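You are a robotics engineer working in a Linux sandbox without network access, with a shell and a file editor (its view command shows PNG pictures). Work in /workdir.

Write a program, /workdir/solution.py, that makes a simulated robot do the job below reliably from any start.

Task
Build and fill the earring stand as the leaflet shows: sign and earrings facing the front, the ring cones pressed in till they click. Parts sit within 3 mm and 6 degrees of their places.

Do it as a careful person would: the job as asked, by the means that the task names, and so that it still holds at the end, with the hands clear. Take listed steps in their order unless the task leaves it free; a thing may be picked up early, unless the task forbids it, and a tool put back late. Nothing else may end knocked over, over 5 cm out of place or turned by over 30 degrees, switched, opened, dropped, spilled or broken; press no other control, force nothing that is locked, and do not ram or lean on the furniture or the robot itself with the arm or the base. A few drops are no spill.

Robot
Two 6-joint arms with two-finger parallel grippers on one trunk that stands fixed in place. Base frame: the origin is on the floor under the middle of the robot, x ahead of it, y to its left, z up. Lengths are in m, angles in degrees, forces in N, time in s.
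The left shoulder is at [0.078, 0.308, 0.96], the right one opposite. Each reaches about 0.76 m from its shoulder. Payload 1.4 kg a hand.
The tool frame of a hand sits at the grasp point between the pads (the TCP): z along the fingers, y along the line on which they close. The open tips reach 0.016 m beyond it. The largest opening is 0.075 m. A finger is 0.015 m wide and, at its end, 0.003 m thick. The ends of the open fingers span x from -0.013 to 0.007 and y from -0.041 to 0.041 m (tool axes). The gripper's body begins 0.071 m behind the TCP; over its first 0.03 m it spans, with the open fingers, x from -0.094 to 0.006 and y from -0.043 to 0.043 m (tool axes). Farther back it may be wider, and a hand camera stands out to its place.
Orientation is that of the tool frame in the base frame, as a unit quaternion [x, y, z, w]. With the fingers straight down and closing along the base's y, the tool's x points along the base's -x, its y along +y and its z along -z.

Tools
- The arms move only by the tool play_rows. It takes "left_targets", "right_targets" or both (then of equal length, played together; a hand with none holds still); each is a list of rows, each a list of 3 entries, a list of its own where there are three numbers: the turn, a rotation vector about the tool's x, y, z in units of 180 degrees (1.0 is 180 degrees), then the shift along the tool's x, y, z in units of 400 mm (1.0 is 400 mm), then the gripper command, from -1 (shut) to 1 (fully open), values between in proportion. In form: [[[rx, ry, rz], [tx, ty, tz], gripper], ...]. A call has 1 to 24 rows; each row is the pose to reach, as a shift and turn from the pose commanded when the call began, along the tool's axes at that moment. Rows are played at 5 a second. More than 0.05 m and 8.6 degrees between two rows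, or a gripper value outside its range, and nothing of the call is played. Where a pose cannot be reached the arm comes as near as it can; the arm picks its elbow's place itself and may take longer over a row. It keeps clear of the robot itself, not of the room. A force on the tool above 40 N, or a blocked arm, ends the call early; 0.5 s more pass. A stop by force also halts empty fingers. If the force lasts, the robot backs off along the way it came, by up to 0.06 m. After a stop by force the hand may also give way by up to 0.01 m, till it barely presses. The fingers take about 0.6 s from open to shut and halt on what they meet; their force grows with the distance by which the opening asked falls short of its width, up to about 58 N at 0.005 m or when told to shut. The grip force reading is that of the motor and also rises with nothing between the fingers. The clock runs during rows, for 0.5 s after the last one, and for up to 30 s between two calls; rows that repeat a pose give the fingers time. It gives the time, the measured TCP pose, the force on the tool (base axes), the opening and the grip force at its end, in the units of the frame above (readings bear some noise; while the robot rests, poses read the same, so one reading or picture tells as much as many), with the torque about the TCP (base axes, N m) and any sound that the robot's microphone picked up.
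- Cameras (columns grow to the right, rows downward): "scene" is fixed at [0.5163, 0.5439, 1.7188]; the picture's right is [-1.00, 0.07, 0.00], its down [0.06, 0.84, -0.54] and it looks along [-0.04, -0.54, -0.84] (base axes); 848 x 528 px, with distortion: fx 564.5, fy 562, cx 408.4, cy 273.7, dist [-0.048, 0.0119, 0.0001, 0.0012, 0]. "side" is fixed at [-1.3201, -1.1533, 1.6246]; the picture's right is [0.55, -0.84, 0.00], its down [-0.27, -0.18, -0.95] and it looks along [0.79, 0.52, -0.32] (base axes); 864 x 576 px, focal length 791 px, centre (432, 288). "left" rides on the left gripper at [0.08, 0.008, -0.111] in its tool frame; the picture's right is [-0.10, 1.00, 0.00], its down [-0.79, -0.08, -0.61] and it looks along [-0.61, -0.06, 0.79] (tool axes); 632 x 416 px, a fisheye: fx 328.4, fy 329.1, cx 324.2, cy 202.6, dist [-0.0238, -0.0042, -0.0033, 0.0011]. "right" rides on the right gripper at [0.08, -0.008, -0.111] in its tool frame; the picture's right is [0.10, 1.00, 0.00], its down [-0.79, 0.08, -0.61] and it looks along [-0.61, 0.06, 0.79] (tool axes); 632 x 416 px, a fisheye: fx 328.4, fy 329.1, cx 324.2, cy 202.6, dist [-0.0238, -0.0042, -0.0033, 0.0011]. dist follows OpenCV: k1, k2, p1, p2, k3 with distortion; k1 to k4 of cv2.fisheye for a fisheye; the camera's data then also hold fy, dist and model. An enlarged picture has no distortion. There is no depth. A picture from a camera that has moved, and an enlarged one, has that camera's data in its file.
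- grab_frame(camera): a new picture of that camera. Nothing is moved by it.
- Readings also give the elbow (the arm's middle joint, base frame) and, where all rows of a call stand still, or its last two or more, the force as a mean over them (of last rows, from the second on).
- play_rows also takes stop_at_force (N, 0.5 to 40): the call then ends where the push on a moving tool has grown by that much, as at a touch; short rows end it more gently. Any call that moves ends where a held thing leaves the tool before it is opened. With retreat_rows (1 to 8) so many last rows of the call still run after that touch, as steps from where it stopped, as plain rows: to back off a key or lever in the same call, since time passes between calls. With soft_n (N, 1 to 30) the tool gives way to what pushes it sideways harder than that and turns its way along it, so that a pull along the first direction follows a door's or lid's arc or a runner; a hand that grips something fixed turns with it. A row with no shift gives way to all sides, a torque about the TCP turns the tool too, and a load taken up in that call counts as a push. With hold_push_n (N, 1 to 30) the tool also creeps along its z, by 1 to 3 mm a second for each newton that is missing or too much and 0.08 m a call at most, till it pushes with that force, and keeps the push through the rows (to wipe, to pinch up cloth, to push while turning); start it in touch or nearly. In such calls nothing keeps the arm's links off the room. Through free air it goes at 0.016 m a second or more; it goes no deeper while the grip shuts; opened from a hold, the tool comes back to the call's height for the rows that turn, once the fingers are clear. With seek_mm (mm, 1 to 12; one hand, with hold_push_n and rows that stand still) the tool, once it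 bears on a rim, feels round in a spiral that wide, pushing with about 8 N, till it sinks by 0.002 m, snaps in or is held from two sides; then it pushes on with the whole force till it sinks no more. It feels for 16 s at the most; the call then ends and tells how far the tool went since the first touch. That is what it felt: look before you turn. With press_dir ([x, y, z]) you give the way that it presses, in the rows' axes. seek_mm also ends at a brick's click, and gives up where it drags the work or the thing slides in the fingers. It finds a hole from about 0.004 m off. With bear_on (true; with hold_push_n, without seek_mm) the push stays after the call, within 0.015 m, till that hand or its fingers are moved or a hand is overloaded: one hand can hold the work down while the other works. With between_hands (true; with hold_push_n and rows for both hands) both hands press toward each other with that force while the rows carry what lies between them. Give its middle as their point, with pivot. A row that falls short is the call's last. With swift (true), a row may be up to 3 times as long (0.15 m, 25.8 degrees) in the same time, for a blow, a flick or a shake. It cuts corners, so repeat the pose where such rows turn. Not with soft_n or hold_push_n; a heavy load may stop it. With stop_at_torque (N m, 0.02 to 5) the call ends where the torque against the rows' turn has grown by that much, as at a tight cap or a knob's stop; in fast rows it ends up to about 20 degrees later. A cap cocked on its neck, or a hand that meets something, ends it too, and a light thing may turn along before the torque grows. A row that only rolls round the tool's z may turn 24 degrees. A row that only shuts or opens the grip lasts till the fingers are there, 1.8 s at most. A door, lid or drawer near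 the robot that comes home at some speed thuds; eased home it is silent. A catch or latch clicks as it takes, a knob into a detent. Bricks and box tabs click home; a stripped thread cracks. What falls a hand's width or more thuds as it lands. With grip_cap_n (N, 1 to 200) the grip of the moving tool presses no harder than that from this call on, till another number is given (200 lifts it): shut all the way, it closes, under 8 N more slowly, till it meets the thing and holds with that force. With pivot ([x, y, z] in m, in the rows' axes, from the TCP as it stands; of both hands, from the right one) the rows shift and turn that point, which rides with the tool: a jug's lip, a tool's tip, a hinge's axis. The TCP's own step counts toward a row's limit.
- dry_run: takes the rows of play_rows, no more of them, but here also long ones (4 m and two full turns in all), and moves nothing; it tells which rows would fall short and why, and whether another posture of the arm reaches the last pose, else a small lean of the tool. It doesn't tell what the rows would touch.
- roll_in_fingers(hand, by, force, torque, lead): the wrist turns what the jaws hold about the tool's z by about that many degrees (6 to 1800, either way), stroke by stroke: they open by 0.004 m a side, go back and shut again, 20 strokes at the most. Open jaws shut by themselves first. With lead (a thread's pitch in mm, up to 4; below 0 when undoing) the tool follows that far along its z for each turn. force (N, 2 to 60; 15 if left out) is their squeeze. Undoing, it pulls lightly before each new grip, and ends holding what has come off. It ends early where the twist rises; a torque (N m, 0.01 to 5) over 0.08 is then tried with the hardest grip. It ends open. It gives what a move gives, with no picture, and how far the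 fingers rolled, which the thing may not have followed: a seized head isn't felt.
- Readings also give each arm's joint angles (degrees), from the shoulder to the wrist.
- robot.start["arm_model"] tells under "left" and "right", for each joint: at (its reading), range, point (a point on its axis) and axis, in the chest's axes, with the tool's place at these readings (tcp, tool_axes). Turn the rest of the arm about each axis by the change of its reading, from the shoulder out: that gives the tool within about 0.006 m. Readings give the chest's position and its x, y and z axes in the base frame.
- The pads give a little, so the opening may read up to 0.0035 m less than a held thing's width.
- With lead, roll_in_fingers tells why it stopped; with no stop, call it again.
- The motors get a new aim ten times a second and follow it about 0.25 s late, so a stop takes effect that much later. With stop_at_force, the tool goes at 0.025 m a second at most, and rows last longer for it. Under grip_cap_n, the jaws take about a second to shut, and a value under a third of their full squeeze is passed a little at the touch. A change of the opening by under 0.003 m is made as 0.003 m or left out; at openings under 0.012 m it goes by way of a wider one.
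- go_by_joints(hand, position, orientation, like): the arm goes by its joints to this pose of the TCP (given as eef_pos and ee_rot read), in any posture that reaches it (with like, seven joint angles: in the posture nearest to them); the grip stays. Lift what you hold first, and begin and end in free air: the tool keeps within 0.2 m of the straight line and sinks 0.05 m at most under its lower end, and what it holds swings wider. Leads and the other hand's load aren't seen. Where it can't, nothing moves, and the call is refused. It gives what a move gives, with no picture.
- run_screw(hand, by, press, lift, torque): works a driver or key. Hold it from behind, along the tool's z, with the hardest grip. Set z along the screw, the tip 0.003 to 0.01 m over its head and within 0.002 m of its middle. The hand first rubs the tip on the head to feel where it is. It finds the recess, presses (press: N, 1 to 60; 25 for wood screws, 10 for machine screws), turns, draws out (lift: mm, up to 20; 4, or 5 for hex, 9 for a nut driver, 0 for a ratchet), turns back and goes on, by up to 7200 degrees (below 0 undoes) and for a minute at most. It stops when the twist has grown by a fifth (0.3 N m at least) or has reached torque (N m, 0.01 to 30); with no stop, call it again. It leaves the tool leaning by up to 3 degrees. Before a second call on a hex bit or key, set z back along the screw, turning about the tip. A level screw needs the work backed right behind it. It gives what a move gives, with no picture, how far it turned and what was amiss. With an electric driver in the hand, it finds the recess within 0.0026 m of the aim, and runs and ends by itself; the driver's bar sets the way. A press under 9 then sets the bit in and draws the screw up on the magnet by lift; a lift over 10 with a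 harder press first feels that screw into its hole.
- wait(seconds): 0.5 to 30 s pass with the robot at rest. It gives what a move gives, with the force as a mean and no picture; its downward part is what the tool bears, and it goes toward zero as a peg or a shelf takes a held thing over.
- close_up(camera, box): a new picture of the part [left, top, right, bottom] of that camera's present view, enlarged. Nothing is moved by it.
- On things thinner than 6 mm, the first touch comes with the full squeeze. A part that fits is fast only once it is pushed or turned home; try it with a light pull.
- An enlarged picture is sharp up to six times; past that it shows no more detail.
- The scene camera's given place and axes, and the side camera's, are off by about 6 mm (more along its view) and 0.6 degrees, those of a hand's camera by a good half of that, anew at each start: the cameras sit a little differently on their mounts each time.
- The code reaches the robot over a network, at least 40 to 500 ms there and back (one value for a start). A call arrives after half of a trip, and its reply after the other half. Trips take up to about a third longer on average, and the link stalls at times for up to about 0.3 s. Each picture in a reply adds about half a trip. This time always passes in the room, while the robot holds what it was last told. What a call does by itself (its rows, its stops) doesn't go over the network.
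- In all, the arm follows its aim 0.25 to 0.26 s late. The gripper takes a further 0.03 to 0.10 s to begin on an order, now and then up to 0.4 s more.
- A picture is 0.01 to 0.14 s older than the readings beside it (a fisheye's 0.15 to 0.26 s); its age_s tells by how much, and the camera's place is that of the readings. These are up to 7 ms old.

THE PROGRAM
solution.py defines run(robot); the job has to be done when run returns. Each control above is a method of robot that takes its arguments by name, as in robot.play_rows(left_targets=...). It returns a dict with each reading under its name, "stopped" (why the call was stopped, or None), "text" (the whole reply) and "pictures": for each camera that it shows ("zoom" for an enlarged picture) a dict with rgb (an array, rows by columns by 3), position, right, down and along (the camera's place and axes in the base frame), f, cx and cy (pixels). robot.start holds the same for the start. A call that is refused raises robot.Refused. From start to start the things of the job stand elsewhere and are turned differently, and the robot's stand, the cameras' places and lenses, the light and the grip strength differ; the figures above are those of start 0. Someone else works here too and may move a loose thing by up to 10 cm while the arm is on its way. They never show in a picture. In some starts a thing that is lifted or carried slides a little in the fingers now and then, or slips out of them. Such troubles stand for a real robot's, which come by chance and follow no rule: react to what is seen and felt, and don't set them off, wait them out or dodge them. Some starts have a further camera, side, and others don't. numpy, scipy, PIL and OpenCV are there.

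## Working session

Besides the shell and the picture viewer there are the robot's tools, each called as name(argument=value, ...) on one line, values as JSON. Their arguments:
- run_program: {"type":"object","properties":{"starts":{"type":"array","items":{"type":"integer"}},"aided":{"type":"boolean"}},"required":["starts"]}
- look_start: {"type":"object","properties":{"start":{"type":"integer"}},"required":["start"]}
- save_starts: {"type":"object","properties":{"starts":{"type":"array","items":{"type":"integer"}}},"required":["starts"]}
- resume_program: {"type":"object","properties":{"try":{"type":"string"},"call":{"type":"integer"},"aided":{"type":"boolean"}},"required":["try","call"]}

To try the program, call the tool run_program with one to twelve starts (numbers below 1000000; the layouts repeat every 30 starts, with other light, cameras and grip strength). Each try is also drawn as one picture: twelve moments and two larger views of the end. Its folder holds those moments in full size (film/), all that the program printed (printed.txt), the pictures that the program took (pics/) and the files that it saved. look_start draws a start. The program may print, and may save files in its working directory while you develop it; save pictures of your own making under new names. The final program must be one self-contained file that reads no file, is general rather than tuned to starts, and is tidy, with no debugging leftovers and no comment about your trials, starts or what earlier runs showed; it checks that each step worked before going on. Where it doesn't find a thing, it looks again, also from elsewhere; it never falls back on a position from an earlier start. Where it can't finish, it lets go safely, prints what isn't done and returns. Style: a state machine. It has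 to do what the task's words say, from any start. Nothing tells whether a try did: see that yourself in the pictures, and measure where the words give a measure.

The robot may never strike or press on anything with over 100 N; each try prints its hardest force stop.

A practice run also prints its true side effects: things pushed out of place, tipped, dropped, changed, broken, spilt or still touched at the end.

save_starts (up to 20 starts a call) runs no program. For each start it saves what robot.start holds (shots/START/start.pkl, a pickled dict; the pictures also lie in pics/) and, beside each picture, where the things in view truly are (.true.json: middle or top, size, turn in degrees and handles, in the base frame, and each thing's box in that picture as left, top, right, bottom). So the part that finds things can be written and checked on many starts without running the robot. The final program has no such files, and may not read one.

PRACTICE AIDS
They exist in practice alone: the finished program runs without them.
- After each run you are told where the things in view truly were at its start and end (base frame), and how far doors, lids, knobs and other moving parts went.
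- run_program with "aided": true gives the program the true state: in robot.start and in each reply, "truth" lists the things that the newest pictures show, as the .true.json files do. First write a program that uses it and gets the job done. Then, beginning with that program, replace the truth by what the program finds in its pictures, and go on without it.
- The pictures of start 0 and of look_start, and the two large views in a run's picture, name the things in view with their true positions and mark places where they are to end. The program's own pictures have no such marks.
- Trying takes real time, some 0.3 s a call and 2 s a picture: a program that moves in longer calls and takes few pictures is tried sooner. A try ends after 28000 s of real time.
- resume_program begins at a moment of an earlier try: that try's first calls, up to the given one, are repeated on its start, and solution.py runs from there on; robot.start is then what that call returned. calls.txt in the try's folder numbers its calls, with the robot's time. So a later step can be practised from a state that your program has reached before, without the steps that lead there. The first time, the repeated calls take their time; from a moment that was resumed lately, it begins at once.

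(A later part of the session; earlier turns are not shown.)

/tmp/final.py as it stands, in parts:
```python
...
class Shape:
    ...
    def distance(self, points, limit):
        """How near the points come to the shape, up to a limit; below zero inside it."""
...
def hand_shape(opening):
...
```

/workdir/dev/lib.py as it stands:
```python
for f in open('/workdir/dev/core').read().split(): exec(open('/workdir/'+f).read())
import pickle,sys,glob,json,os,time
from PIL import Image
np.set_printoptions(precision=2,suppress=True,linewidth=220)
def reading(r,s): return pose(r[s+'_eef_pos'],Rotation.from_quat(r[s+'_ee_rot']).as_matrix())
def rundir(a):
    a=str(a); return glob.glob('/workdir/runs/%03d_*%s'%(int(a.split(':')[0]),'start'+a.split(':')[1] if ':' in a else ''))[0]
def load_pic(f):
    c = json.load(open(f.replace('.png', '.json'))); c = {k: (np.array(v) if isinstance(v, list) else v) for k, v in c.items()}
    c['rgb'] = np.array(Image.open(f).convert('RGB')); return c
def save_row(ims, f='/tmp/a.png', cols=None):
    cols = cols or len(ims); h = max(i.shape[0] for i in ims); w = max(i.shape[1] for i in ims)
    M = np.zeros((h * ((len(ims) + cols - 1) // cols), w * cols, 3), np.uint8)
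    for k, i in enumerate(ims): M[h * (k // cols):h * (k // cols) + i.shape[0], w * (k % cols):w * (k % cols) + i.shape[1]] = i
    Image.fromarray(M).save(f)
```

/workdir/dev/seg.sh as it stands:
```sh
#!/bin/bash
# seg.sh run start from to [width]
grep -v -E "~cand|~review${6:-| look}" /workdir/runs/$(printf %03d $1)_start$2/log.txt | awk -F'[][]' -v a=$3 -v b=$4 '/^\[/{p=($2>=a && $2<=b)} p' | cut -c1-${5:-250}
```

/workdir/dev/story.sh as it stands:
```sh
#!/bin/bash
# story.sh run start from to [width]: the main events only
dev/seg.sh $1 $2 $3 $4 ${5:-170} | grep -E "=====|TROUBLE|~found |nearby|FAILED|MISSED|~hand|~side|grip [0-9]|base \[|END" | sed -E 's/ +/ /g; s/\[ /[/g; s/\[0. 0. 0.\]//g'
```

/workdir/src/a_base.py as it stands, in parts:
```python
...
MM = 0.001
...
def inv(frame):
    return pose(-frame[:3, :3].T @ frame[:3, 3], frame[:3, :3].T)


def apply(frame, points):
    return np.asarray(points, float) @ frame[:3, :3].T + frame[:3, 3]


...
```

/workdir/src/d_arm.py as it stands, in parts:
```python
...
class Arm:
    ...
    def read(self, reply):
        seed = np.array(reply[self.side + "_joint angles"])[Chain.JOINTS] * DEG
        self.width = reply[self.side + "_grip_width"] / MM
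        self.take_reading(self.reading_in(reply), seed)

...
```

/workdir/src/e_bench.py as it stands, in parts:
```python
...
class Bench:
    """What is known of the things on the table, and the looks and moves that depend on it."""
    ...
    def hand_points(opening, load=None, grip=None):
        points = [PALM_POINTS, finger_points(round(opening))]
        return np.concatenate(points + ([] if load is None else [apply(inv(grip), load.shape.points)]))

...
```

run_program(starts=[222,223,224,225,226,227], aided=true)

```text
start 222: the program ran to its end; ended at 936 s after 479 calls; force stops 0; side effects: none; picture: runs/035_start222/film.png
truly, at the start (base frame, m): stepped cheek middle [0.538, 0.19, 0.843], turned -90.0 degrees; stepped cheek middle [0.538, 0.245, 0.843], turned -90.0 degrees; slotted card rail middle [0.369, 0.24, 0.763], turned -134.0 degrees; slotted card rail middle [0.375, 0.0, 0.763], turned -90.0 degrees; slotted card rail middle [0.385, -0.265, 0.763], turned -90.0 degrees; earring sign middle [0.525, 0.355, 0.777], turned 0.0 degrees; red earring card middle [0.472, -0.339, 0.783], turned -90.0 degrees; blue earring card middle [0.472, -0.267, 0.783], turned -90.0 degrees; green earring card middle [0.472, -0.195, 0.783], turned -90.0 degrees; green earring card middle [0.527, -0.195, 0.783], turned -90.0 degrees; red earring card middle [0.527, -0.339, 0.783], turned -90.0 degrees; blue earring card middle [0.527, -0.267, 0.783], turned -90.0 degrees; blue earring card middle [0.582, -0.267, 0.783], turned -90.0 degrees; green earring card middle [0.582, -0.195, 0.783], turned -90.0 degrees; red earring card middle [0.582, -0.339, 0.783], turned -90.0 degrees; ring cone middle [0.505, 0.3, 0.787], turned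 -90.0 degrees
truly, at the end (base frame, m): stepped cheek middle [0.45, -0.078, 0.847], turned -89.0 degrees; stepped cheek middle [0.447, 0.118, 0.847], turned -89.0 degrees; slotted card rail middle [0.369, 0.24, 0.763], turned -134.0 degrees; slotted card rail middle [0.472, 0.02, 0.85], turned -89.0 degrees; slotted card rail middle [0.434, 0.019, 0.822], turned -89.0 degrees; earring sign middle [0.504, 0.021, 0.928], turned -89.0 degrees; red earring card middle [0.472, -0.339, 0.783], turned -90.0 degrees; blue earring card middle [0.472, -0.267, 0.783], turned -90.0 degrees; green earring card middle [0.472, -0.195, 0.783], turned -90.0 degrees; green earring card middle [0.527, -0.195, 0.783], turned -90.0 degrees; red earring card middle [0.527, -0.339, 0.783], turned -90.0 degrees; blue earring card middle [0.527, -0.267, 0.783], turned -90.0 degrees; blue earring card middle [0.582, -0.267, 0.783], turned -90.0 degrees; green earring card middle [0.582, -0.195, 0.783], turned -90.0 degrees; red earring card middle [0.582, -0.339, 0.783], turned -90.0 degrees; ring cone middle [0.505, 0.3, 0.787], turned -90.0 degrees
park: the rail has slid in the fingers
hand_over: the right arm fell short: out of reach
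recover: the left arm fell short: out of reach
hand_over: the right arm fell short: out of reach
The earring stand is built and filled.

start 223: the program ran to its end; ended at 980 s after 543 calls; force stops 0; side effects: none; picture: runs/035_start223/film.png
truly, at the start (base frame, m): stepped cheek middle [0.538, 0.24, 0.843], turned -90.0 degrees; stepped cheek middle [0.538, 0.295, 0.843], turned -90.0 degrees; slotted card rail middle [0.35, 0.318, 0.763], turned 110.0 degrees; slotted card rail middle [0.375, 0.05, 0.763], turned -90.0 degrees; slotted card rail middle [0.385, -0.215, 0.763], turned -90.0 degrees; earring sign middle [0.525, 0.405, 0.777], turned 0.0 degrees; red earring card middle [0.472, -0.289, 0.783], turned -90.0 degrees; blue earring card middle [0.472, -0.217, 0.783], turned -90.0 degrees; green earring card middle [0.472, -0.145, 0.783], turned -90.0 degrees; green earring card middle [0.527, -0.145, 0.783], turned -90.0 degrees; red earring card middle [0.527, -0.289, 0.783], turned -90.0 degrees; blue earring card middle [0.527, -0.217, 0.783], turned -90.0 degrees; blue earring card middle [0.582, -0.217, 0.783], turned -90.0 degrees; green earring card middle [0.582, -0.145, 0.783], turned -90.0 degrees; red earring card middle [0.582, -0.289, 0.783], turned -90.0 degrees; ring cone middle [0.505, 0.35, 0.787], turned -90.0 degrees
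truly, at the end (base frame, m): stepped cheek middle [0.435, -0.06, 0.847], turned -91.0 degrees; stepped cheek middle [0.437, 0.136, 0.847], turned -91.0 degrees; slotted card rail middle [0.35, 0.318, 0.763], turned 110.0 degrees; slotted card rail middle [0.459, 0.037, 0.85], turned -91.0 degrees; slotted card rail middle [0.421, 0.038, 0.822], turned -91.0 degrees; earring sign middle [0.492, 0.037, 0.928], turned -91.0 degrees; red earring card middle [0.472, -0.289, 0.783], turned -90.0 degrees; blue earring card middle [0.472, -0.217, 0.783], turned -90.0 degrees; green earring card middle [0.472, -0.145, 0.783], turned -90.0 degrees; green earring card middle [0.527, -0.145, 0.783], turned -90.0 degrees; red earring card middle [0.527, -0.289, 0.783], turned -90.0 degrees; blue earring card middle [0.527, -0.217, 0.783], turned -90.0 degrees; blue earring card middle [0.582, -0.217, 0.783], turned -90.0 degrees; green earring card middle [0.582, -0.145, 0.783], turned -90.0 degrees; red earring card middle [0.582, -0.289, 0.783], turned -90.0 degrees; ring cone middle [0.505, 0.35, 0.787], turned -90.0 degrees
hand_over: the right arm fell short: out of reach
hand_over: the right arm fell short: out of reach
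The earring stand is built and filled.

start 224: the program ran to its end; ended at 393 s after 191 calls; force stops 0; side effects: stand cheek is still touched; picture: runs/035_start224/film.png
truly, at the start (base frame, m): stepped cheek middle [0.538, 0.29, 0.843], turned -90.0 degrees; stepped cheek middle [0.538, 0.345, 0.843], turned -90.0 degrees; slotted card rail middle [0.332, 0.4, 0.763], turned -95.0 degrees; slotted card rail middle [0.359, 0.113, 0.763], turned 104.0 degrees; slotted card rail middle [0.379, -0.193, 0.763], turned 85.0 degrees; earring sign middle [0.525, 0.455, 0.777], turned 0.0 degrees; red earring card middle [0.472, -0.239, 0.783], turned -90.0 degrees; blue earring card middle [0.472, -0.167, 0.783], turned -90.0 degrees; green earring card middle [0.472, -0.095, 0.783], turned -90.0 degrees; green earring card middle [0.527, -0.095, 0.783], turned -90.0 degrees; red earring card middle [0.527, -0.239, 0.783], turned -90.0 degrees; blue earring card middle [0.527, -0.167, 0.783], turned -90.0 degrees; blue earring card middle [0.582, -0.167, 0.783], turned -90.0 degrees; green earring card middle [0.582, -0.095, 0.783], turned -90.0 degrees; red earring card middle [0.582, -0.239, 0.783], turned -90.0 degrees; ring cone middle [0.505, 0.4, 0.787], turned -90.0 degrees
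truly, at the end (base frame, m): stepped cheek middle [0.439, -0.012, 0.847], turned -91.0 degrees; stepped cheek middle [0.364, 0.018, 0.939], turned -139.0 degrees; slotted card rail middle [0.332, 0.4, 0.763], turned -95.0 degrees; slotted card rail middle [0.382, 0.375, 0.763], turned 90.0 degrees; slotted card rail middle [0.379, -0.193, 0.763], turned 85.0 degrees; earring sign middle [0.525, 0.455, 0.777], turned 0.0 degrees; red earring card middle [0.472, -0.239, 0.783], turned -90.0 degrees; blue earring card middle [0.472, -0.167, 0.783], turned -90.0 degrees; green earring card middle [0.472, -0.095, 0.783], turned -90.0 degrees; green earring card middle [0.527, -0.095, 0.783], turned -90.0 degrees; red earring card middle [0.527, -0.239, 0.783], turned -90.0 degrees; blue earring card middle [0.527, -0.167, 0.783], turned -90.0 degrees; blue earring card middle [0.582, -0.167, 0.783], turned -90.0 degrees; green earring card middle [0.582, -0.095, 0.783], turned -90.0 degrees; red earring card middle [0.582, -0.239, 0.783], turned -90.0 degrees; ring cone middle [0.505, 0.4, 0.787], turned -90.0 degrees
hand_over: the right arm fell short: out of reach
hand_over: the right arm fell short: out of reach
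survey: the left arm fell short: out of reach
survey: the left arm fell short: out of reach
survey: the left arm fell short: out of reach
survey: the left arm fell short: out of reach
survey: the left arm fell short: out of reach
give_up: the left arm fell short: out of reach
Not done: left cheek, top rail, middle rail, sign.

start 225: the program ran to its end; ended at 731 s after 407 calls; force stops 0; side effects: none; picture: runs/035_start225/film.png
truly, at the start (base frame, m): stepped cheek middle [0.538, 0.24, 0.843], turned -90.0 degrees; stepped cheek middle [0.538, 0.295, 0.843], turned -90.0 degrees; slotted card rail middle [0.37, 0.315, 0.763], turned -90.0 degrees; slotted card rail middle [0.375, 0.05, 0.763], turned -90.0 degrees; slotted card rail middle [0.426, -0.364, 0.762], turned 95.0 degrees; earring sign middle [0.525, 0.405, 0.777], turned 0.0 degrees; red earring card middle [0.472, -0.289, 0.783], turned -90.0 degrees; blue earring card middle [0.472, -0.217, 0.783], turned -90.0 degrees; green earring card middle [0.472, -0.145, 0.783], turned -90.0 degrees; green earring card middle [0.527, -0.145, 0.783], turned -90.0 degrees; red earring card middle [0.527, -0.289, 0.783], turned -90.0 degrees; blue earring card middle [0.527, -0.217, 0.783], turned -90.0 degrees; blue earring card middle [0.582, -0.217, 0.783], turned -90.0 degrees; green earring card middle [0.582, -0.145, 0.783], turned -90.0 degrees; red earring card middle [0.582, -0.289, 0.783], turned -90.0 degrees; ring cone middle [0.505, 0.35, 0.787], turned -90.0 degrees
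truly, at the end (base frame, m): stepped cheek middle [0.437, -0.061, 0.847], turned -89.0 degrees; stepped cheek middle [0.434, 0.135, 0.847], turned -89.0 degrees; slotted card rail middle [0.421, 0.037, 0.822], turned -89.0 degrees; slotted card rail middle [0.459, 0.038, 0.85], turned 91.0 degrees; slotted card rail middle [0.426, -0.364, 0.762], turned 95.0 degrees; earring sign middle [0.492, 0.039, 0.928], turned -89.0 degrees; red earring card middle [0.472, -0.289, 0.783], turned -90.0 degrees; blue earring card middle [0.472, -0.217, 0.783], turned -90.0 degrees; green earring card middle [0.472, -0.145, 0.783], turned -90.0 degrees; green earring card middle [0.527, -0.145, 0.783], turned -90.0 degrees; red earring card middle [0.527, -0.289, 0.783], turned -90.0 degrees; blue earring card middle [0.527, -0.217, 0.783], turned -90.0 degrees; blue earring card middle [0.582, -0.217, 0.783], turned -90.0 degrees; green earring card middle [0.582, -0.145, 0.783], turned -90.0 degrees; red earring card middle [0.582, -0.289, 0.783], turned -90.0 degrees; ring cone middle [0.505, 0.35, 0.787], turned -90.0 degrees
hand_over: the right arm fell short: out of reach
hand_over: the right arm fell short: out of reach
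The earring stand is built and filled.

start 226: the program ran to its end; ended at 874 s after 457 calls; force stops 0; side effects: none; picture: runs/035_start226/film.png
truly, at the start (base frame, m): stepped cheek middle [0.538, 0.14, 0.843], turned -90.0 degrees; stepped cheek middle [0.538, 0.195, 0.843], turned -90.0 degrees; slotted card rail middle [0.37, 0.215, 0.763], turned -90.0 degrees; slotted card rail middle [0.375, -0.05, 0.763], turned -90.0 degrees; slotted card rail middle [0.42, -0.376, 0.763], turned -78.0 degrees; earring sign middle [0.525, 0.305, 0.777], turned 0.0 degrees; red earring card middle [0.472, -0.389, 0.783], turned -90.0 degrees; blue earring card middle [0.472, -0.317, 0.783], turned -90.0 degrees; green earring card middle [0.472, -0.245, 0.783], turned -90.0 degrees; green earring card middle [0.527, -0.245, 0.783], turned -90.0 degrees; red earring card middle [0.527, -0.389, 0.783], turned -90.0 degrees; blue earring card middle [0.527, -0.317, 0.783], turned -90.0 degrees; blue earring card middle [0.582, -0.317, 0.783], turned -90.0 degrees; green earring card middle [0.582, -0.245, 0.783], turned -90.0 degrees; red earring card middle [0.582, -0.389, 0.783], turned -90.0 degrees; ring cone middle [0.505, 0.25, 0.787], turned -90.0 degrees
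truly, at the end (base frame, m): stepped cheek middle [0.45, -0.113, 0.847], turned -90.0 degrees; stepped cheek middle [0.449, 0.083, 0.847], turned -90.0 degrees; slotted card rail middle [0.435, -0.015, 0.822], turned -90.0 degrees; slotted card rail middle [0.473, -0.015, 0.85], turned -90.0 degrees; slotted card rail middle [0.422, -0.282, 0.763], turned -81.0 degrees; earring sign middle [0.506, -0.015, 0.928], turned -90.0 degrees; red earring card middle [0.472, -0.389, 0.783], turned -90.0 degrees; blue earring card middle [0.472, -0.317, 0.783], turned -90.0 degrees; green earring card middle [0.472, -0.245, 0.783], turned -90.0 degrees; green earring card middle [0.527, -0.245, 0.783], turned -90.0 degrees; red earring card middle [0.527, -0.389, 0.783], turned -90.0 degrees; blue earring card middle [0.527, -0.317, 0.783], turned -90.0 degrees; blue earring card middle [0.582, -0.317, 0.783], turned -90.0 degrees; green earring card middle [0.582, -0.245, 0.783], turned -90.0 degrees; red earring card middle [0.582, -0.389, 0.783], turned -90.0 degrees; ring cone middle [0.505, 0.25, 0.787], turned -90.0 degrees
park: the right arm fell short: stopped in row 5 (right hand): the held thing left the tool; the commanded pose is now the measured one
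hand_over: the right arm fell short: out of reach
The earring stand is built and filled.

start 227: the program ran to its end; ended at 820 s after 451 calls; force stops 0; side effects: none; picture: runs/035_start227/film.png
truly, at the start (base frame, m): stepped cheek middle [0.538, 0.19, 0.843], turned -90.0 degrees; stepped cheek middle [0.538, 0.245, 0.843], turned -90.0 degrees; slotted card rail middle [0.326, 0.102, 0.763], turned -92.0 degrees; slotted card rail middle [0.375, 0.0, 0.763], turned -90.0 degrees; slotted card rail middle [0.385, -0.265, 0.763], turned -90.0 degrees; earring sign middle [0.525, 0.355, 0.777], turned 0.0 degrees; red earring card middle [0.472, -0.339, 0.783], turned -90.0 degrees; blue earring card middle [0.472, -0.267, 0.783], turned -90.0 degrees; green earring card middle [0.472, -0.195, 0.783], turned -90.0 degrees; green earring card middle [0.527, -0.195, 0.783], turned -90.0 degrees; red earring card middle [0.527, -0.339, 0.783], turned -90.0 degrees; blue earring card middle [0.527, -0.267, 0.783], turned -90.0 degrees; blue earring card middle [0.582, -0.267, 0.783], turned -90.0 degrees; green earring card middle [0.582, -0.195, 0.783], turned -90.0 degrees; red earring card middle [0.582, -0.339, 0.783], turned -90.0 degrees; ring cone middle [0.505, 0.3, 0.787], turned -90.0 degrees
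truly, at the end (base frame, m): stepped cheek middle [0.442, -0.08, 0.847], turned -90.0 degrees; stepped cheek middle [0.442, 0.116, 0.847], turned -90.0 degrees; slotted card rail middle [0.427, 0.018, 0.822], turned -90.0 degrees; slotted card rail middle [0.465, 0.018, 0.85], turned -90.0 degrees; slotted card rail middle [0.385, -0.265, 0.763], turned -90.0 degrees; earring sign middle [0.498, 0.018, 0.928], turned -90.0 degrees; red earring card middle [0.472, -0.339, 0.783], turned -90.0 degrees; blue earring card middle [0.472, -0.267, 0.783], turned -90.0 degrees; green earring card middle [0.472, -0.195, 0.783], turned -90.0 degrees; green earring card middle [0.527, -0.195, 0.783], turned -90.0 degrees; red earring card middle [0.527, -0.339, 0.783], turned -90.0 degrees; blue earring card middle [0.527, -0.267, 0.783], turned -90.0 degrees; blue earring card middle [0.582, -0.267, 0.783], turned -90.0 degrees; green earring card middle [0.582, -0.195, 0.783], turned -90.0 degrees; red earring card middle [0.582, -0.339, 0.783], turned -90.0 degrees; ring cone middle [0.505, 0.3, 0.787], turned -90.0 degrees
hand_over: the right arm fell short: out of reach
hand_over: the right arm fell short: out of reach
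The earring stand is built and filled.
```

```bash
cd /workdir; python3 - <<'E'
exec(open('/workdir/dev/lib.py').read())
import re
for s in (222,223,224,225,226,227):
    log=pickle.load(open(rundir('35:%d'%s)+'/log.pkl','rb')); st=log[0][2]; W={}
    for i,(n,k,r) in enumerate(log):
        if 'out of reach' in r.get('text',''):
            L,R=reading(r,'left'),reading(r,'right'); side=[x for x in k if 'targets' in x][0]
            wl,wr=round(r['left_grip_width']*1000),round(r['right_grip_width']*1000)
            d=hand_shape(wl).distance(apply(inv(L)@R,Bench.hand_points(wr)),.1)/MM
            if s!=224 or i<175: print(s,i,side[0],len(k[side]),'dist %.0f'%d,(L[:3,3]/MM).round(),(R[:3,3]/MM).round(),[l[:170] for l in r['text'].split('\n') if 'reach' in l][0])
E
dev/story.sh 35 224 80 192 | cut -c1-140
```

```text
222 110 r 11 dist 21 [391.  10. 908.] [ 401.  -65. 1036.] right hand out of reach, approached as far as the arm can: row 3 (row 3: the arm would meet the other arm; short by 0.006 m and 0.0 degrees)
222 111 l 3 dist 21 [391.  10. 908.] [ 401.  -65. 1036.] left hand out of reach, approached as far as the arm can: row 2 (row 2: the arm would meet the other arm; short by 0.003 m and 0.0 degrees)
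222 194 r 10 dist 20 [390.   9. 909.] [ 402.  -66. 1036.] right hand out of reach, approached as far as the arm can: row 2 (row 2: the arm would meet the other arm; short by 0.005 m and 0.0 degrees)
223 153 r 9 dist 68 [376.  11. 908.] [ 396.  -92. 1071.] right hand out of reach, approached as far as the arm can: row 6 (row 6: the arm would meet the other arm; short by 0.005 m and 1.0 degrees)
223 233 r 10 dist 23 [379.   7. 916.] [ 395.  -75. 1032.] right hand out of reach, approached as far as the arm can: row 2 (row 2: the arm would meet the other arm; short by 0.004 m and 0.0 degrees)
224 89 r 19 dist 31 [383.  18. 905.] [ 392.  -66. 1041.] right hand out of reach, approached as far as the arm can: row 3 (row 3: the arm would meet the other arm; short by 0.003 m and 1.0 degrees)
224 162 r 10 dist 26 [385.  17. 907.] [ 398.  -69. 1028.] right hand out of reach, approached as far as the arm can: row 3 (row 3: the arm would meet the other arm; short by 0.005 m and 0.0 degrees)
224 165 l 24 dist 28 [382.  20. 905.] [ 398.  -69. 1028.] left hand out of reach, approached as far as the arm can: row 3 (row 3: the arm would meet the other arm; short by 0.012 m and 0.0 degrees)
224 169 l 24 dist 29 [381.  20. 904.] [ 398.  -69. 1028.] left hand out of reach, approached as far as the arm can: row 2 (row 2: the arm would meet the other arm; short by 0.007 m and 0.0 degrees)
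224 172 l 24 dist 32 [378.  24. 905.] [ 398.  -70. 1028.] left hand out of reach, approached as far as the arm can: row 3 (row 3: the arm would meet the other arm; short by 0.01 m and 0.0 degrees)
225 107 r 9 dist 24 [382.  24. 900.] [ 400.  -59. 1024.] right hand out of reach, approached as far as the arm can: row 3 (row 3: the arm would meet the other arm; short by 0.003 m and 0.0 degrees)
225 180 r 10 dist 26 [384.  20. 898.] [ 399.  -64. 1027.] right hand out of reach, approached as far as the arm can: row 3 (row 3: the arm would meet the other arm; short by 0.004 m and 0.0 degrees)
226 152 r 9 dist 66 [384.   6. 906.] [ 411.  -77. 1084.] right hand out of reach, approached as far as the arm can: row 7 (row 7: the arm would meet the other arm; short by 0.008 m and 2.0 degrees)
227 142 r 19 dist 26 [386.  17. 903.] [ 394.  -62. 1041.] right hand out of reach, approached as far as the arm can: row 17 (row 17: the arm would meet the other arm; short by 0.004 m and 0.0 degrees)
227 218 r 10 dist 25 [386.  17. 901.] [ 404.  -66. 1026.] right hand out of reach, approached as far as the arm can: row 6 (row 6: the arm would meet the other arm; short by 0.006 m and 0.0 degrees)
[84] ===== take [-0.34 0. -0.94] [385.2 14.6 911.4] [127. 0. 138.]
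[89] TROUBLE the right arm fell short: out of reach  
[131] ===== fit_in cheek left [0.67 0. -0.74] [371.3 182.9 770.6] [64. 0. 36.]
[140] grip 5.4 [0.4 1.2 -0.8] [-0.1 -0.2 -0.2]
[147] ===== take [-0.34 0. -0.94] [386. 13.7 911.9] [127. 0. 138.]
[162] TROUBLE the right arm fell short: out of reach  
[166] TROUBLE the left arm fell short: out of reach  
[169] TROUBLE the left arm fell short: out of reach  
[173] TROUBLE the left arm fell short: out of reach  
[177] TROUBLE the left arm fell short: out of reach  
[181] TROUBLE the left arm fell short: out of reach  
[188] END ['left cheek', 'top rail', 'middle rail', 'sign']
```

View /workdir/runs/035_start224/film.png

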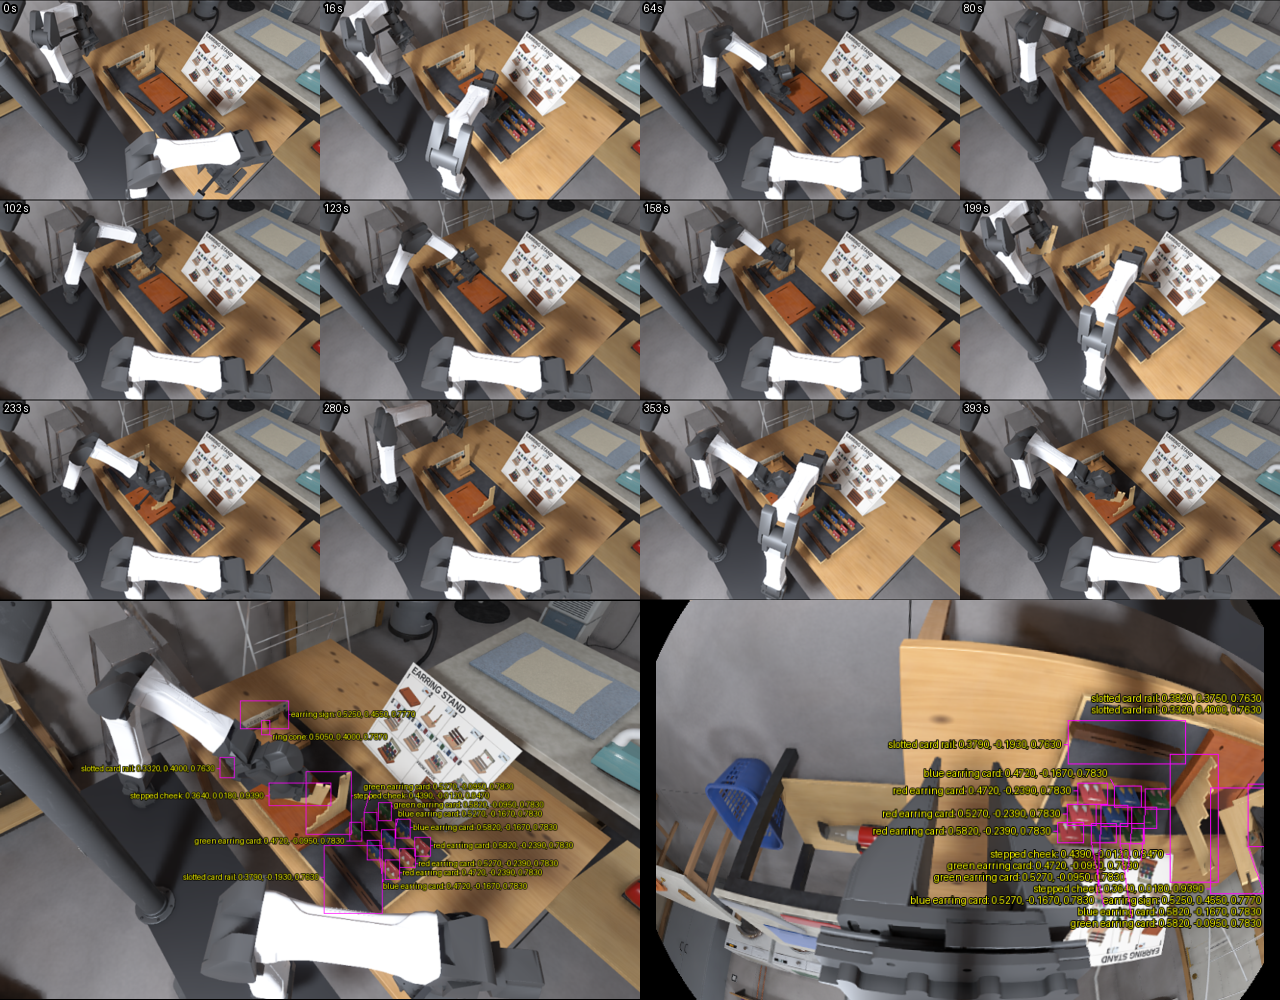

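```bash
cd /workdir; cat dev/core; wc -l src/*.py; cat src/a_base.py src/b_shapes.py
```

```text
src/a_base.py src/b_shapes.py src/c_vision.py src/c_finder.py src/d_arm.py src/e_bench.py src/f_job.py
   154 src/a_base.py
   249 src/b_shapes.py
   146 src/b_shapes_dev.py
    86 src/c_finder.py
   277 src/c_vision.py
   186 src/d_arm.py
    20 src/d_screen.py
    72 src/dev.py
    19 src/devview.py
   545 src/e_bench.py
    30 src/exp_arm.py
   591 src/f_job.py
  2375 total
"""Builds the earring stand and fills it as its leaflet shows.

The kit's shapes are fitted to the edges in the cameras' pictures. That tells where the parts are, how they sit in the
fingers and where the hands truly are. Each part is set down tilted beside its seat, slid till it catches, righted and
pressed home, and is then checked in a new picture. Job, at the end of the file, is the state machine that leads it all.
"""

import math
from collections import namedtuple
from contextlib import suppress
from dataclasses import dataclass
from functools import cached_property, lru_cache
from itertools import product

import cv2
import numpy as np
from scipy.spatial import ConvexHull
from scipy.spatial.transform import Rotation

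MM = 0.001
DEG = math.pi / 180
EX, EY, EZ = np.eye(3)


class Trouble(Exception):
    """A step did not work out."""


class Moved(Trouble):
    """A part has been found in another pose than the plan counted on."""


# ---------------------------------------------------------------- poses and kinematics


def rot(vector):
    return cv2.Rodrigues(np.asarray(vector, float))[0]


def rotvec(matrix):
    sine = np.array([matrix[2, 1] - matrix[1, 2], matrix[0, 2] - matrix[2, 0], matrix[1, 0] - matrix[0, 1]]) / 2
    angle = math.atan2(np.linalg.norm(sine), (np.trace(matrix[:3, :3]) - 1) / 2)
    return sine / np.sinc(angle / math.pi) if angle < 3 else Rotation.from_matrix(matrix[:3, :3]).as_rotvec()


def pose(position=(0, 0, 0), rotation=None):
    result = np.eye(4)
    result[:3, 3] = position
    if rotation is not None:
        result[:3, :3] = rotation
    return result


def inv(frame):
    return pose(-frame[:3, :3].T @ frame[:3, 3], frame[:3, :3].T)


def apply(frame, points):
    return np.asarray(points, float) @ frame[:3, :3].T + frame[:3, 3]


def shifted(frame, shift):
    return pose(frame[:3, 3] + shift, frame[:3, :3])


def blend(a, b, share):
    turn = rotvec(b[:3, :3] @ a[:3, :3].T)
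    return pose(a[:3, 3] + share * (b[:3, 3] - a[:3, 3]), rot(share * turn) @ a[:3, :3])


def difference(a, b):
    """The shift and the turn that take pose b to pose a."""
    return np.r_[a[:3, 3] - b[:3, 3], rotvec(a[:3, :3] @ b[:3, :3].T)]


def gap(a, b):
    """Distance and angle between two poses."""
    return np.linalg.norm(difference(a, b).reshape(2, 3), axis=1)


def hand_turn(yaw=0.0, lean=0.0, tip=0.0):
    """Fingers down, turned about the vertical, leaned about the closing line and tipped sideways (degrees)."""
    return rot(EZ * yaw * DEG) @ rot(EX * tip * DEG) @ rot(-EY * lean * DEG) @ np.diag([-1.0, 1.0, -1.0])


def raised(frame, height):
    return shifted(frame, height * MM * EZ)


def at(x=0.0, y=0.0, z=0.0, rotation=None):
    """A pose from millimetres."""
    return pose(np.array([x, y, z]) * MM, rotation)


def turned(degrees, axis=EZ):
    return rot(axis * degrees * DEG)


class Chain:
    """Kinematics of one arm, from the robot's own arm model."""

    JOINTS = [0, 1, 3, 4, 5, 6]
    BENT_ELBOW = 28 * DEG

    def __init__(self, model, chest):
        self.zero = np.array(model["at"])[self.JOINTS] * DEG
        self.limits = np.array(model["range"])[self.JOINTS].T * DEG
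        self.limits[0, 2] = self.BENT_ELBOW
        self.points = apply(chest, np.array(model["point"])[self.JOINTS])
        axes = np.array(model["axis"])[self.JOINTS] @ chest[:3, :3].T
        self.axes = axes / np.linalg.norm(axes, axis=1, keepdims=True)
        tool = Rotation.from_matrix(np.array(model["tool_axes"]).T).as_matrix()
        self.tool = chest @ pose(model["tcp"], tool)

    def jacobian(self, angles):
        """The tool's pose, and how each joint shifts and turns it."""
        rotation, origin = np.eye(3), np.zeros(3)
        points, axes = np.empty((6, 3)), np.empty((6, 3))
        for i in range(6):
            points[i], axes[i] = rotation @ self.points[i] + origin, rotation @ self.axes[i]
            rotation = rotation @ rot(self.axes[i] * (angles[i] - self.zero[i]))
            origin = points[i] - rotation @ self.points[i]
        tool = pose(origin, rotation) @ self.tool
        return tool, np.vstack([np.cross(axes, tool[:3, 3] - points).T, axes.T])

    def forward(self, angles):
        return self.jacobian(angles)[0]

    def solve(self, target, seed):
        """Joint angles that bring the tool to a pose or near it; of the joints' ranges only the elbow's is kept."""
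        angles = np.array(seed, float)
        for _ in range(25):
            tool, jacobian = self.jacobian(angles)
            error = difference(target, tool)
            if np.abs(error).max() < 1e-5:
                break
            step = np.linalg.solve(jacobian.T @ jacobian + 2e-5 * np.eye(6), jacobian.T @ error)
            if angles[2] <= self.BENT_ELBOW and step[2] < 0:
                jacobian[:, 2] = 0
                step = np.linalg.solve(jacobian.T @ jacobian + 2e-5 * np.eye(6), jacobian.T @ error)
            angles += step * min(1.0, 0.4 / (np.abs(step).max() + 1e-9))
            angles[2] = max(angles[2], self.BENT_ELBOW)
        return (angles + math.pi) % (2 * math.pi) - math.pi

    def posture(self, target):
        """The joint angles for a pose, with the elbow up."""
        bearing = math.atan2(*(target[:3, 3] - self.points[0])[1::-1])
        seed = np.array([bearing, 15 * DEG, 110 * DEG, 35 * DEG, 90 * DEG, 0])
        seed[5] = rotvec(inv(self.forward(seed)) @ target)[2]
        return self.solve(target, seed)

    def margin(self, angles):
        """How far the nearest joint is from its end; an elbow that is nearly straight counts as nearer."""
        return np.minimum((angles - self.limits[0]) / [1, 1, 4.5, 1, 1, 1], self.limits[1] - angles).min()


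# ---------------------------------------------------------------- the kit's shapes (mm)


class Shape:
    """Straight edges to look for, and boxes that hide what lies behind them. Built in mm."""

    hides_itself = True

    def __init__(self):
        self.edges, self.dark, self.boxes = np.zeros((0, 2, 3)), np.zeros((0, 3)), []

    def outline(self, eye):
        return self.edges, self.dark

    def lines(self, starts, ends, dark=0.0):
        self.edges = np.concatenate([self.edges, np.stack([starts, ends], 1) * MM])
        self.dark = np.concatenate([self.dark, np.broadcast_to(dark, (len(starts), 3))])
        return self

    def solid(self, low, high):
        self.boxes.append(((np.array(low) + 0.04) * MM, (np.array(high) - 0.04) * MM))
        return self

    def chain(self, corners):
        corners = np.array(corners, float)
        return self.lines(corners[:-1], corners[1:])

    def prism(self, corners, depth):
        corners = np.array(corners, float)
        following = np.roll(corners, -1, 0)
        return self.lines(corners, following).lines(corners + depth, following + depth).lines(corners, corners + depth)

    def block(self, x0, x1, y0, y1, z0, z1):
        self.prism([(x0, y0, z0), (x1, y0, z0), (x1, y1, z0), (x0, y1, z0)], (z1 - z0) * EZ)
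        return self.solid((x0, y0, z0), (x1, y1, z1))

    def opening(self, corners):
        """The rim of a dark slot or hole."""
        corners = np.array(corners, float)
        following = np.roll(corners, -1, 0)
        return self.lines(corners, following, corners.mean(0) - (corners + following) / 2)

    def slot(self, x, y, z, half_x, half_y):
        return self.opening([(x + i * half_x, y + j * half_y, z) for i, j in ((-1, -1), (1, -1), (1, 1), (-1, 1))])

    def board(self, along, half, tops, bottoms):
        """A board cut in steps. tops and bottoms alternate places along it with the heights between them."""
        across = np.abs(np.cross(along, EZ)) * half
        sides = [[(side[i + j], side[i + 1]) for i in range(0, len(side) - 1, 2) for j in (0, 2)]
                 for side in (tops, bottoms)]
        self.prism([s * along + z * EZ - across for s, z in sides[0] + sides[1][::-1]], 2 * across)
        cuts = sorted(set(tops[::2] + bottoms[::2]))
        for start, end in zip(cuts, cuts[1:]):
            top, bottom = (side[2 * np.searchsorted(side[::2], (start + end) / 2) - 1] for side in (tops, bottoms))
            self.solid(start * along - across + bottom * EZ, end * along + across + top * EZ)
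        return self

    @cached_property
    def bounds(self):
        boxes = np.array(self.boxes)
        return boxes[:, 0].min(0), boxes[:, 1].max(0)

    @cached_property
    def points(self):
        return np.concatenate([box_points(low, high, 7 * MM) for low, high in self.boxes])

    def distance(self, points, limit):
        """How near the points come to the shape, up to a limit; below zero inside it."""
        low, high = self.bounds
        points = points[((points > low - limit) & (points < high + limit)).all(1)]
        if not len(points):
            return limit
        boxes = np.array(self.boxes)
        outside = np.maximum(boxes[:, 0] - points[:, None], points[:, None] - boxes[:, 1])
        return min(limit, (np.linalg.norm(np.maximum(outside, 0), axis=2) + np.minimum(outside.max(2), 0)).min())


def box_points(low, high, pitch):
    """Points all over a box's surface."""
    axes = [np.linspace(a, b, max(2, math.ceil((b - a) / pitch) + 1)) for a, b in zip(low, high)]
    grid = np.stack(np.meshgrid(*axes), -1).reshape(-1, 3)
    return grid[(np.isclose(grid, low) | np.isclose(grid, high)).any(1)]


def circle(x, y, z, radius, count=16):
    angles = np.arange(count) * 2 * math.pi / count
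    radius = radius * (1 + (math.pi / count) ** 2 / 3)
    return np.column_stack([x + radius * np.cos(angles), y + radius * np.sin(angles), np.full(count, z)])


class Turned(Shape):
    """A turned part, given by (height, radius) pairs; its outline depends on the eye's place."""

    hides_itself = False

    def __init__(self, profile):
        super().__init__()
        self.profile = np.array(profile, float)
        heights = np.linspace(0, self.profile[-1, 0], 6)
        for low, high in zip(heights, heights[1:]):
            radius = 0.9 * np.interp(low, *self.profile.T)
            self.solid((-radius, -radius, low), (radius, radius, high))

    def outline(self, eye):
        eye = eye / MM
        bearing, distance = math.atan2(eye[1], eye[0]), math.hypot(eye[0], eye[1])
        edges = []
        for (z0, r0), (z1, r1) in zip(self.profile, self.profile[1:]):
            cosine = (r0 + (r1 - r0) * (eye[2] - z0) / (z1 - z0)) / distance
            width = math.acos(np.clip(cosine, -1, 1))
            if abs(cosine) < 1:
                for angle in (bearing - width, bearing + width):
                    edges.append([(r * math.cos(angle), r * math.sin(angle), z) for z, r in ((z0, r0), (z1, r1))])
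        z, radius = self.profile[0]
        arc = [(radius * math.cos(a), radius * math.sin(a), z) for a in bearing + np.linspace(-1.4, 1.4, 11)]
        edges += zip(arc, arc[1:])
        return np.array(edges) * MM, np.zeros((len(edges), 3))


CHEEK_X, CHEEK_Y, TAB_DEPTH = -49, 98, 14
STEPS = [(17, 22), (55, 50), (93, 78)]
STEP_NOTCH, RAIL_NOTCH, RAIL_HEIGHT, RAIL_HALF = 6, 5, 22, 112.8
FORK, FORK_DEPTH, SIGN_NOTCH = (126, 165), 18, 12
CARD_PITCH, CARD_DEPTH = 62, 11
HOLE_X, HOLE_Y, PEG = -72, 85, 11
BASE_HEIGHT, HOLDER_HEIGHT, TRAY_HEIGHT, TABLE_HEIGHT = 19, 15, 12, 740
STRIPS_X, STRIPS_Y = (-52.2, 2.8, 57.8), (-339, -267, -195)


def notched(half, width, depth):
    """The lower side of a board that is notched where it crosses the two cheeks."""
    return [-half, 0, -CHEEK_Y - width, depth, -CHEEK_Y + width, 0, CHEEK_Y - width, depth, CHEEK_Y + width, 0, half]


def base_shape():
    shape = Shape().block(-95, 95, -125, 125, -BASE_HEIGHT, 0)
    for side in (-1, 1):
        shape.slot(15, side * CHEEK_Y, 0, 40.3, 3.3).opening(circle(HOLE_X, side * HOLE_Y, 0, 5.4))
    return shape


def cheek_shape():
    tops = [0]
    for (middle, height), end in zip(STEPS, (36, 74, 108)):
        tops += [height, middle - 8.5, height - STEP_NOTCH, middle + 8.5, height, end]
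    tops += [FORK[1], FORK[0] - 3, FORK[1] - FORK_DEPTH, FORK[0] + 3, FORK[1], 140]
    return Shape().board(EX, 2.9, tops, [0, 0, 24, -TAB_DEPTH, 104, 0, 140])


def rail_shape():
    shape = Shape().board(EY, 7.95, [-RAIL_HALF, RAIL_HEIGHT, RAIL_HALF], notched(RAIL_HALF, 3.7, RAIL_NOTCH))
    for place in (-1, 0, 1):
        shape.slot(0, place * CARD_PITCH, RAIL_HEIGHT, 1.3, 22.6)
    return shape


def card_shape():
    shape = Shape().solid((-1, -22, 0), (1, 22, 56)).chain([(-1, -19, 56), (-1, 19, 56)])
    return shape.chain([(-1, y, z) for y, z in ((-22, 53), (-22, 3), (-20, 0), (20, 0), (22, 3), (22, 53))])


def tray_shape():
    """The tray with what is fixed to it: strips for the cards and the sign, a holder for cheeks and cones."""
    shape = Shape().solid((-207, -400, -100), (122, 400, -2))
    for inset in (0, 5):
        x0, x1, y = -207 + inset, 122 - inset, 400 - inset
        shape.chain([(x0, -y, -1.7), (x1, -y, -1.7), (x1, y, -1.7), (x0, y, -1.7), (x0, -y, -1.7)])
    for x in STRIPS_X:
        shape.block(x - 8.1, x + 8.1, -369, -165, 0, HOLDER_HEIGHT)
        for y in STRIPS_Y:
            shape.slot(x, y, HOLDER_HEIGHT, 1.4, 23.1)
    return shape.block(-62.2, 73, 170, 325, 0, HOLDER_HEIGHT).block(-92, 88, 345, 365.3, 0, 13)


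BASE, CHEEK, RAIL, CARD, TRAY = base_shape(), cheek_shape(), rail_shape(), card_shape(), tray_shape()
SIGN = Shape().board(EY, 2.4, [-115, 41.8, 115], notched(115, 3.5, SIGN_NOTCH))
CONE = Turned([(0, 13), (15, 13), (50, 3.1)])
TABLE = Shape().solid((-235, -900, -200), (600, 900, -TRAY_HEIGHT)).solid((170, -400, 0), (400, 400, 250))
TRUNK = Shape().solid((-90, -435, 760), (172, 435, 850)).solid((-45, -45, 850), (45, 45, 1700))
TRUNK.solid((20, 250, 850), (135, 365, 1250)).solid((20, -365, 850), (135, -250, 1250))


# ---------------------------------------------------------------- the hand's shape (mm, tool axes)

FINGER_BACK = np.array([(16, -4.5), (-17, -34), (-39, -61), (-47, -95), (-60, -96)])
FINGER_THICKNESS = np.array([(16, 1.6), (10, 3.1), (-13, 7.1), (-50, 23), (-60, 24)])
FINGER_FRONT = 6.5
PALM = [((-97, -44, -86), (7, 44, -58)), ((-74, -29, -185), (-16, 29, -86)), ((66, -24, -134), (98, 24, -102)),
        ((-16, -14, -150), (80, 14, -120))]
PALM_POINTS = np.concatenate([box_points(*box, pitch) for box, pitch in zip(PALM, (6, 11, 8, 11))]) * MM


def finger_section(z):
    """Where a finger's back lies, and how thick the finger is, at a place along it."""
    return [np.interp(-z, -table[:, 0], table[:, 1]) for table in (FINGER_BACK, FINGER_THICKNESS)]


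@lru_cache(maxsize=None)
def finger_points(opening):
    points = []
    for z in range(16, -57, -4):
        back, thickness = finger_section(z)
        for x in np.linspace(FINGER_FRONT, back, 2 + int((FINGER_FRONT - back) / 4)):
            points += [(x, opening / 2, z), (x, opening / 2 + thickness, z)]
    return np.concatenate([points, np.array(points) * [1, -1, 1]]) * MM


@lru_cache(maxsize=None)
def hand_shape(opening):
    shape = Shape()
    for low, high in PALM:
        shape.solid(low, high)
    for z in range(4, -57, -12):
        back, thickness = finger_section(z)
        for y in (opening / 2, -opening / 2 - thickness):
            shape.solid((back, y, z), (FINGER_FRONT, y + thickness, z + 12))
    return shape


def finger_outlines(opening):
    """The edges of the fingers that the hand's own camera sees against the background."""
    shape = Shape()
    for side in (1, -1):
        for edge in ([(6.5, 1.8, 15), (6.5, 3.1, 10), (6.5, 7.1, -13), (6.5, 20.6, -45)],
                     [(-5.4, 0.2, 15), (-16.1, 0.15, 3), (-34, 1.3, -17), (-45, 2.5, -26)]):
            shape.chain((np.array(edge) + EY * opening / 2) * [1, side, 1])
    return shape


def hand_screen(tool_in_camera, opening):
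    """A test for points (in the camera's frame) that the camera's own gripper hides."""
    fingers = finger_points(round(opening))
    pieces = [box_points((-97, -50, -86), (8, 50, -56), 200) * MM]
    for side in (1, -1):
        finger = fingers[side * fingers[:, 1] >= 0]
        pieces += [finger[finger[:, 2] > -17 * MM], finger[finger[:, 2] < -11 * MM]]
    hulls = [ConvexHull(apply(tool_in_camera, points)).equations for points in pieces]

    def screen(points):
        result = np.zeros(len(points), bool)
        for planes in hulls:
            rate = points @ planes[:, :3].T + 1e-12
            share = (1.3 * MM - planes[:, 3]) / rate
            result |= np.where(rate < 0, share, 0).max(1) < np.where(rate > 0, share, 1).min(1)
        return result

    return screen
```

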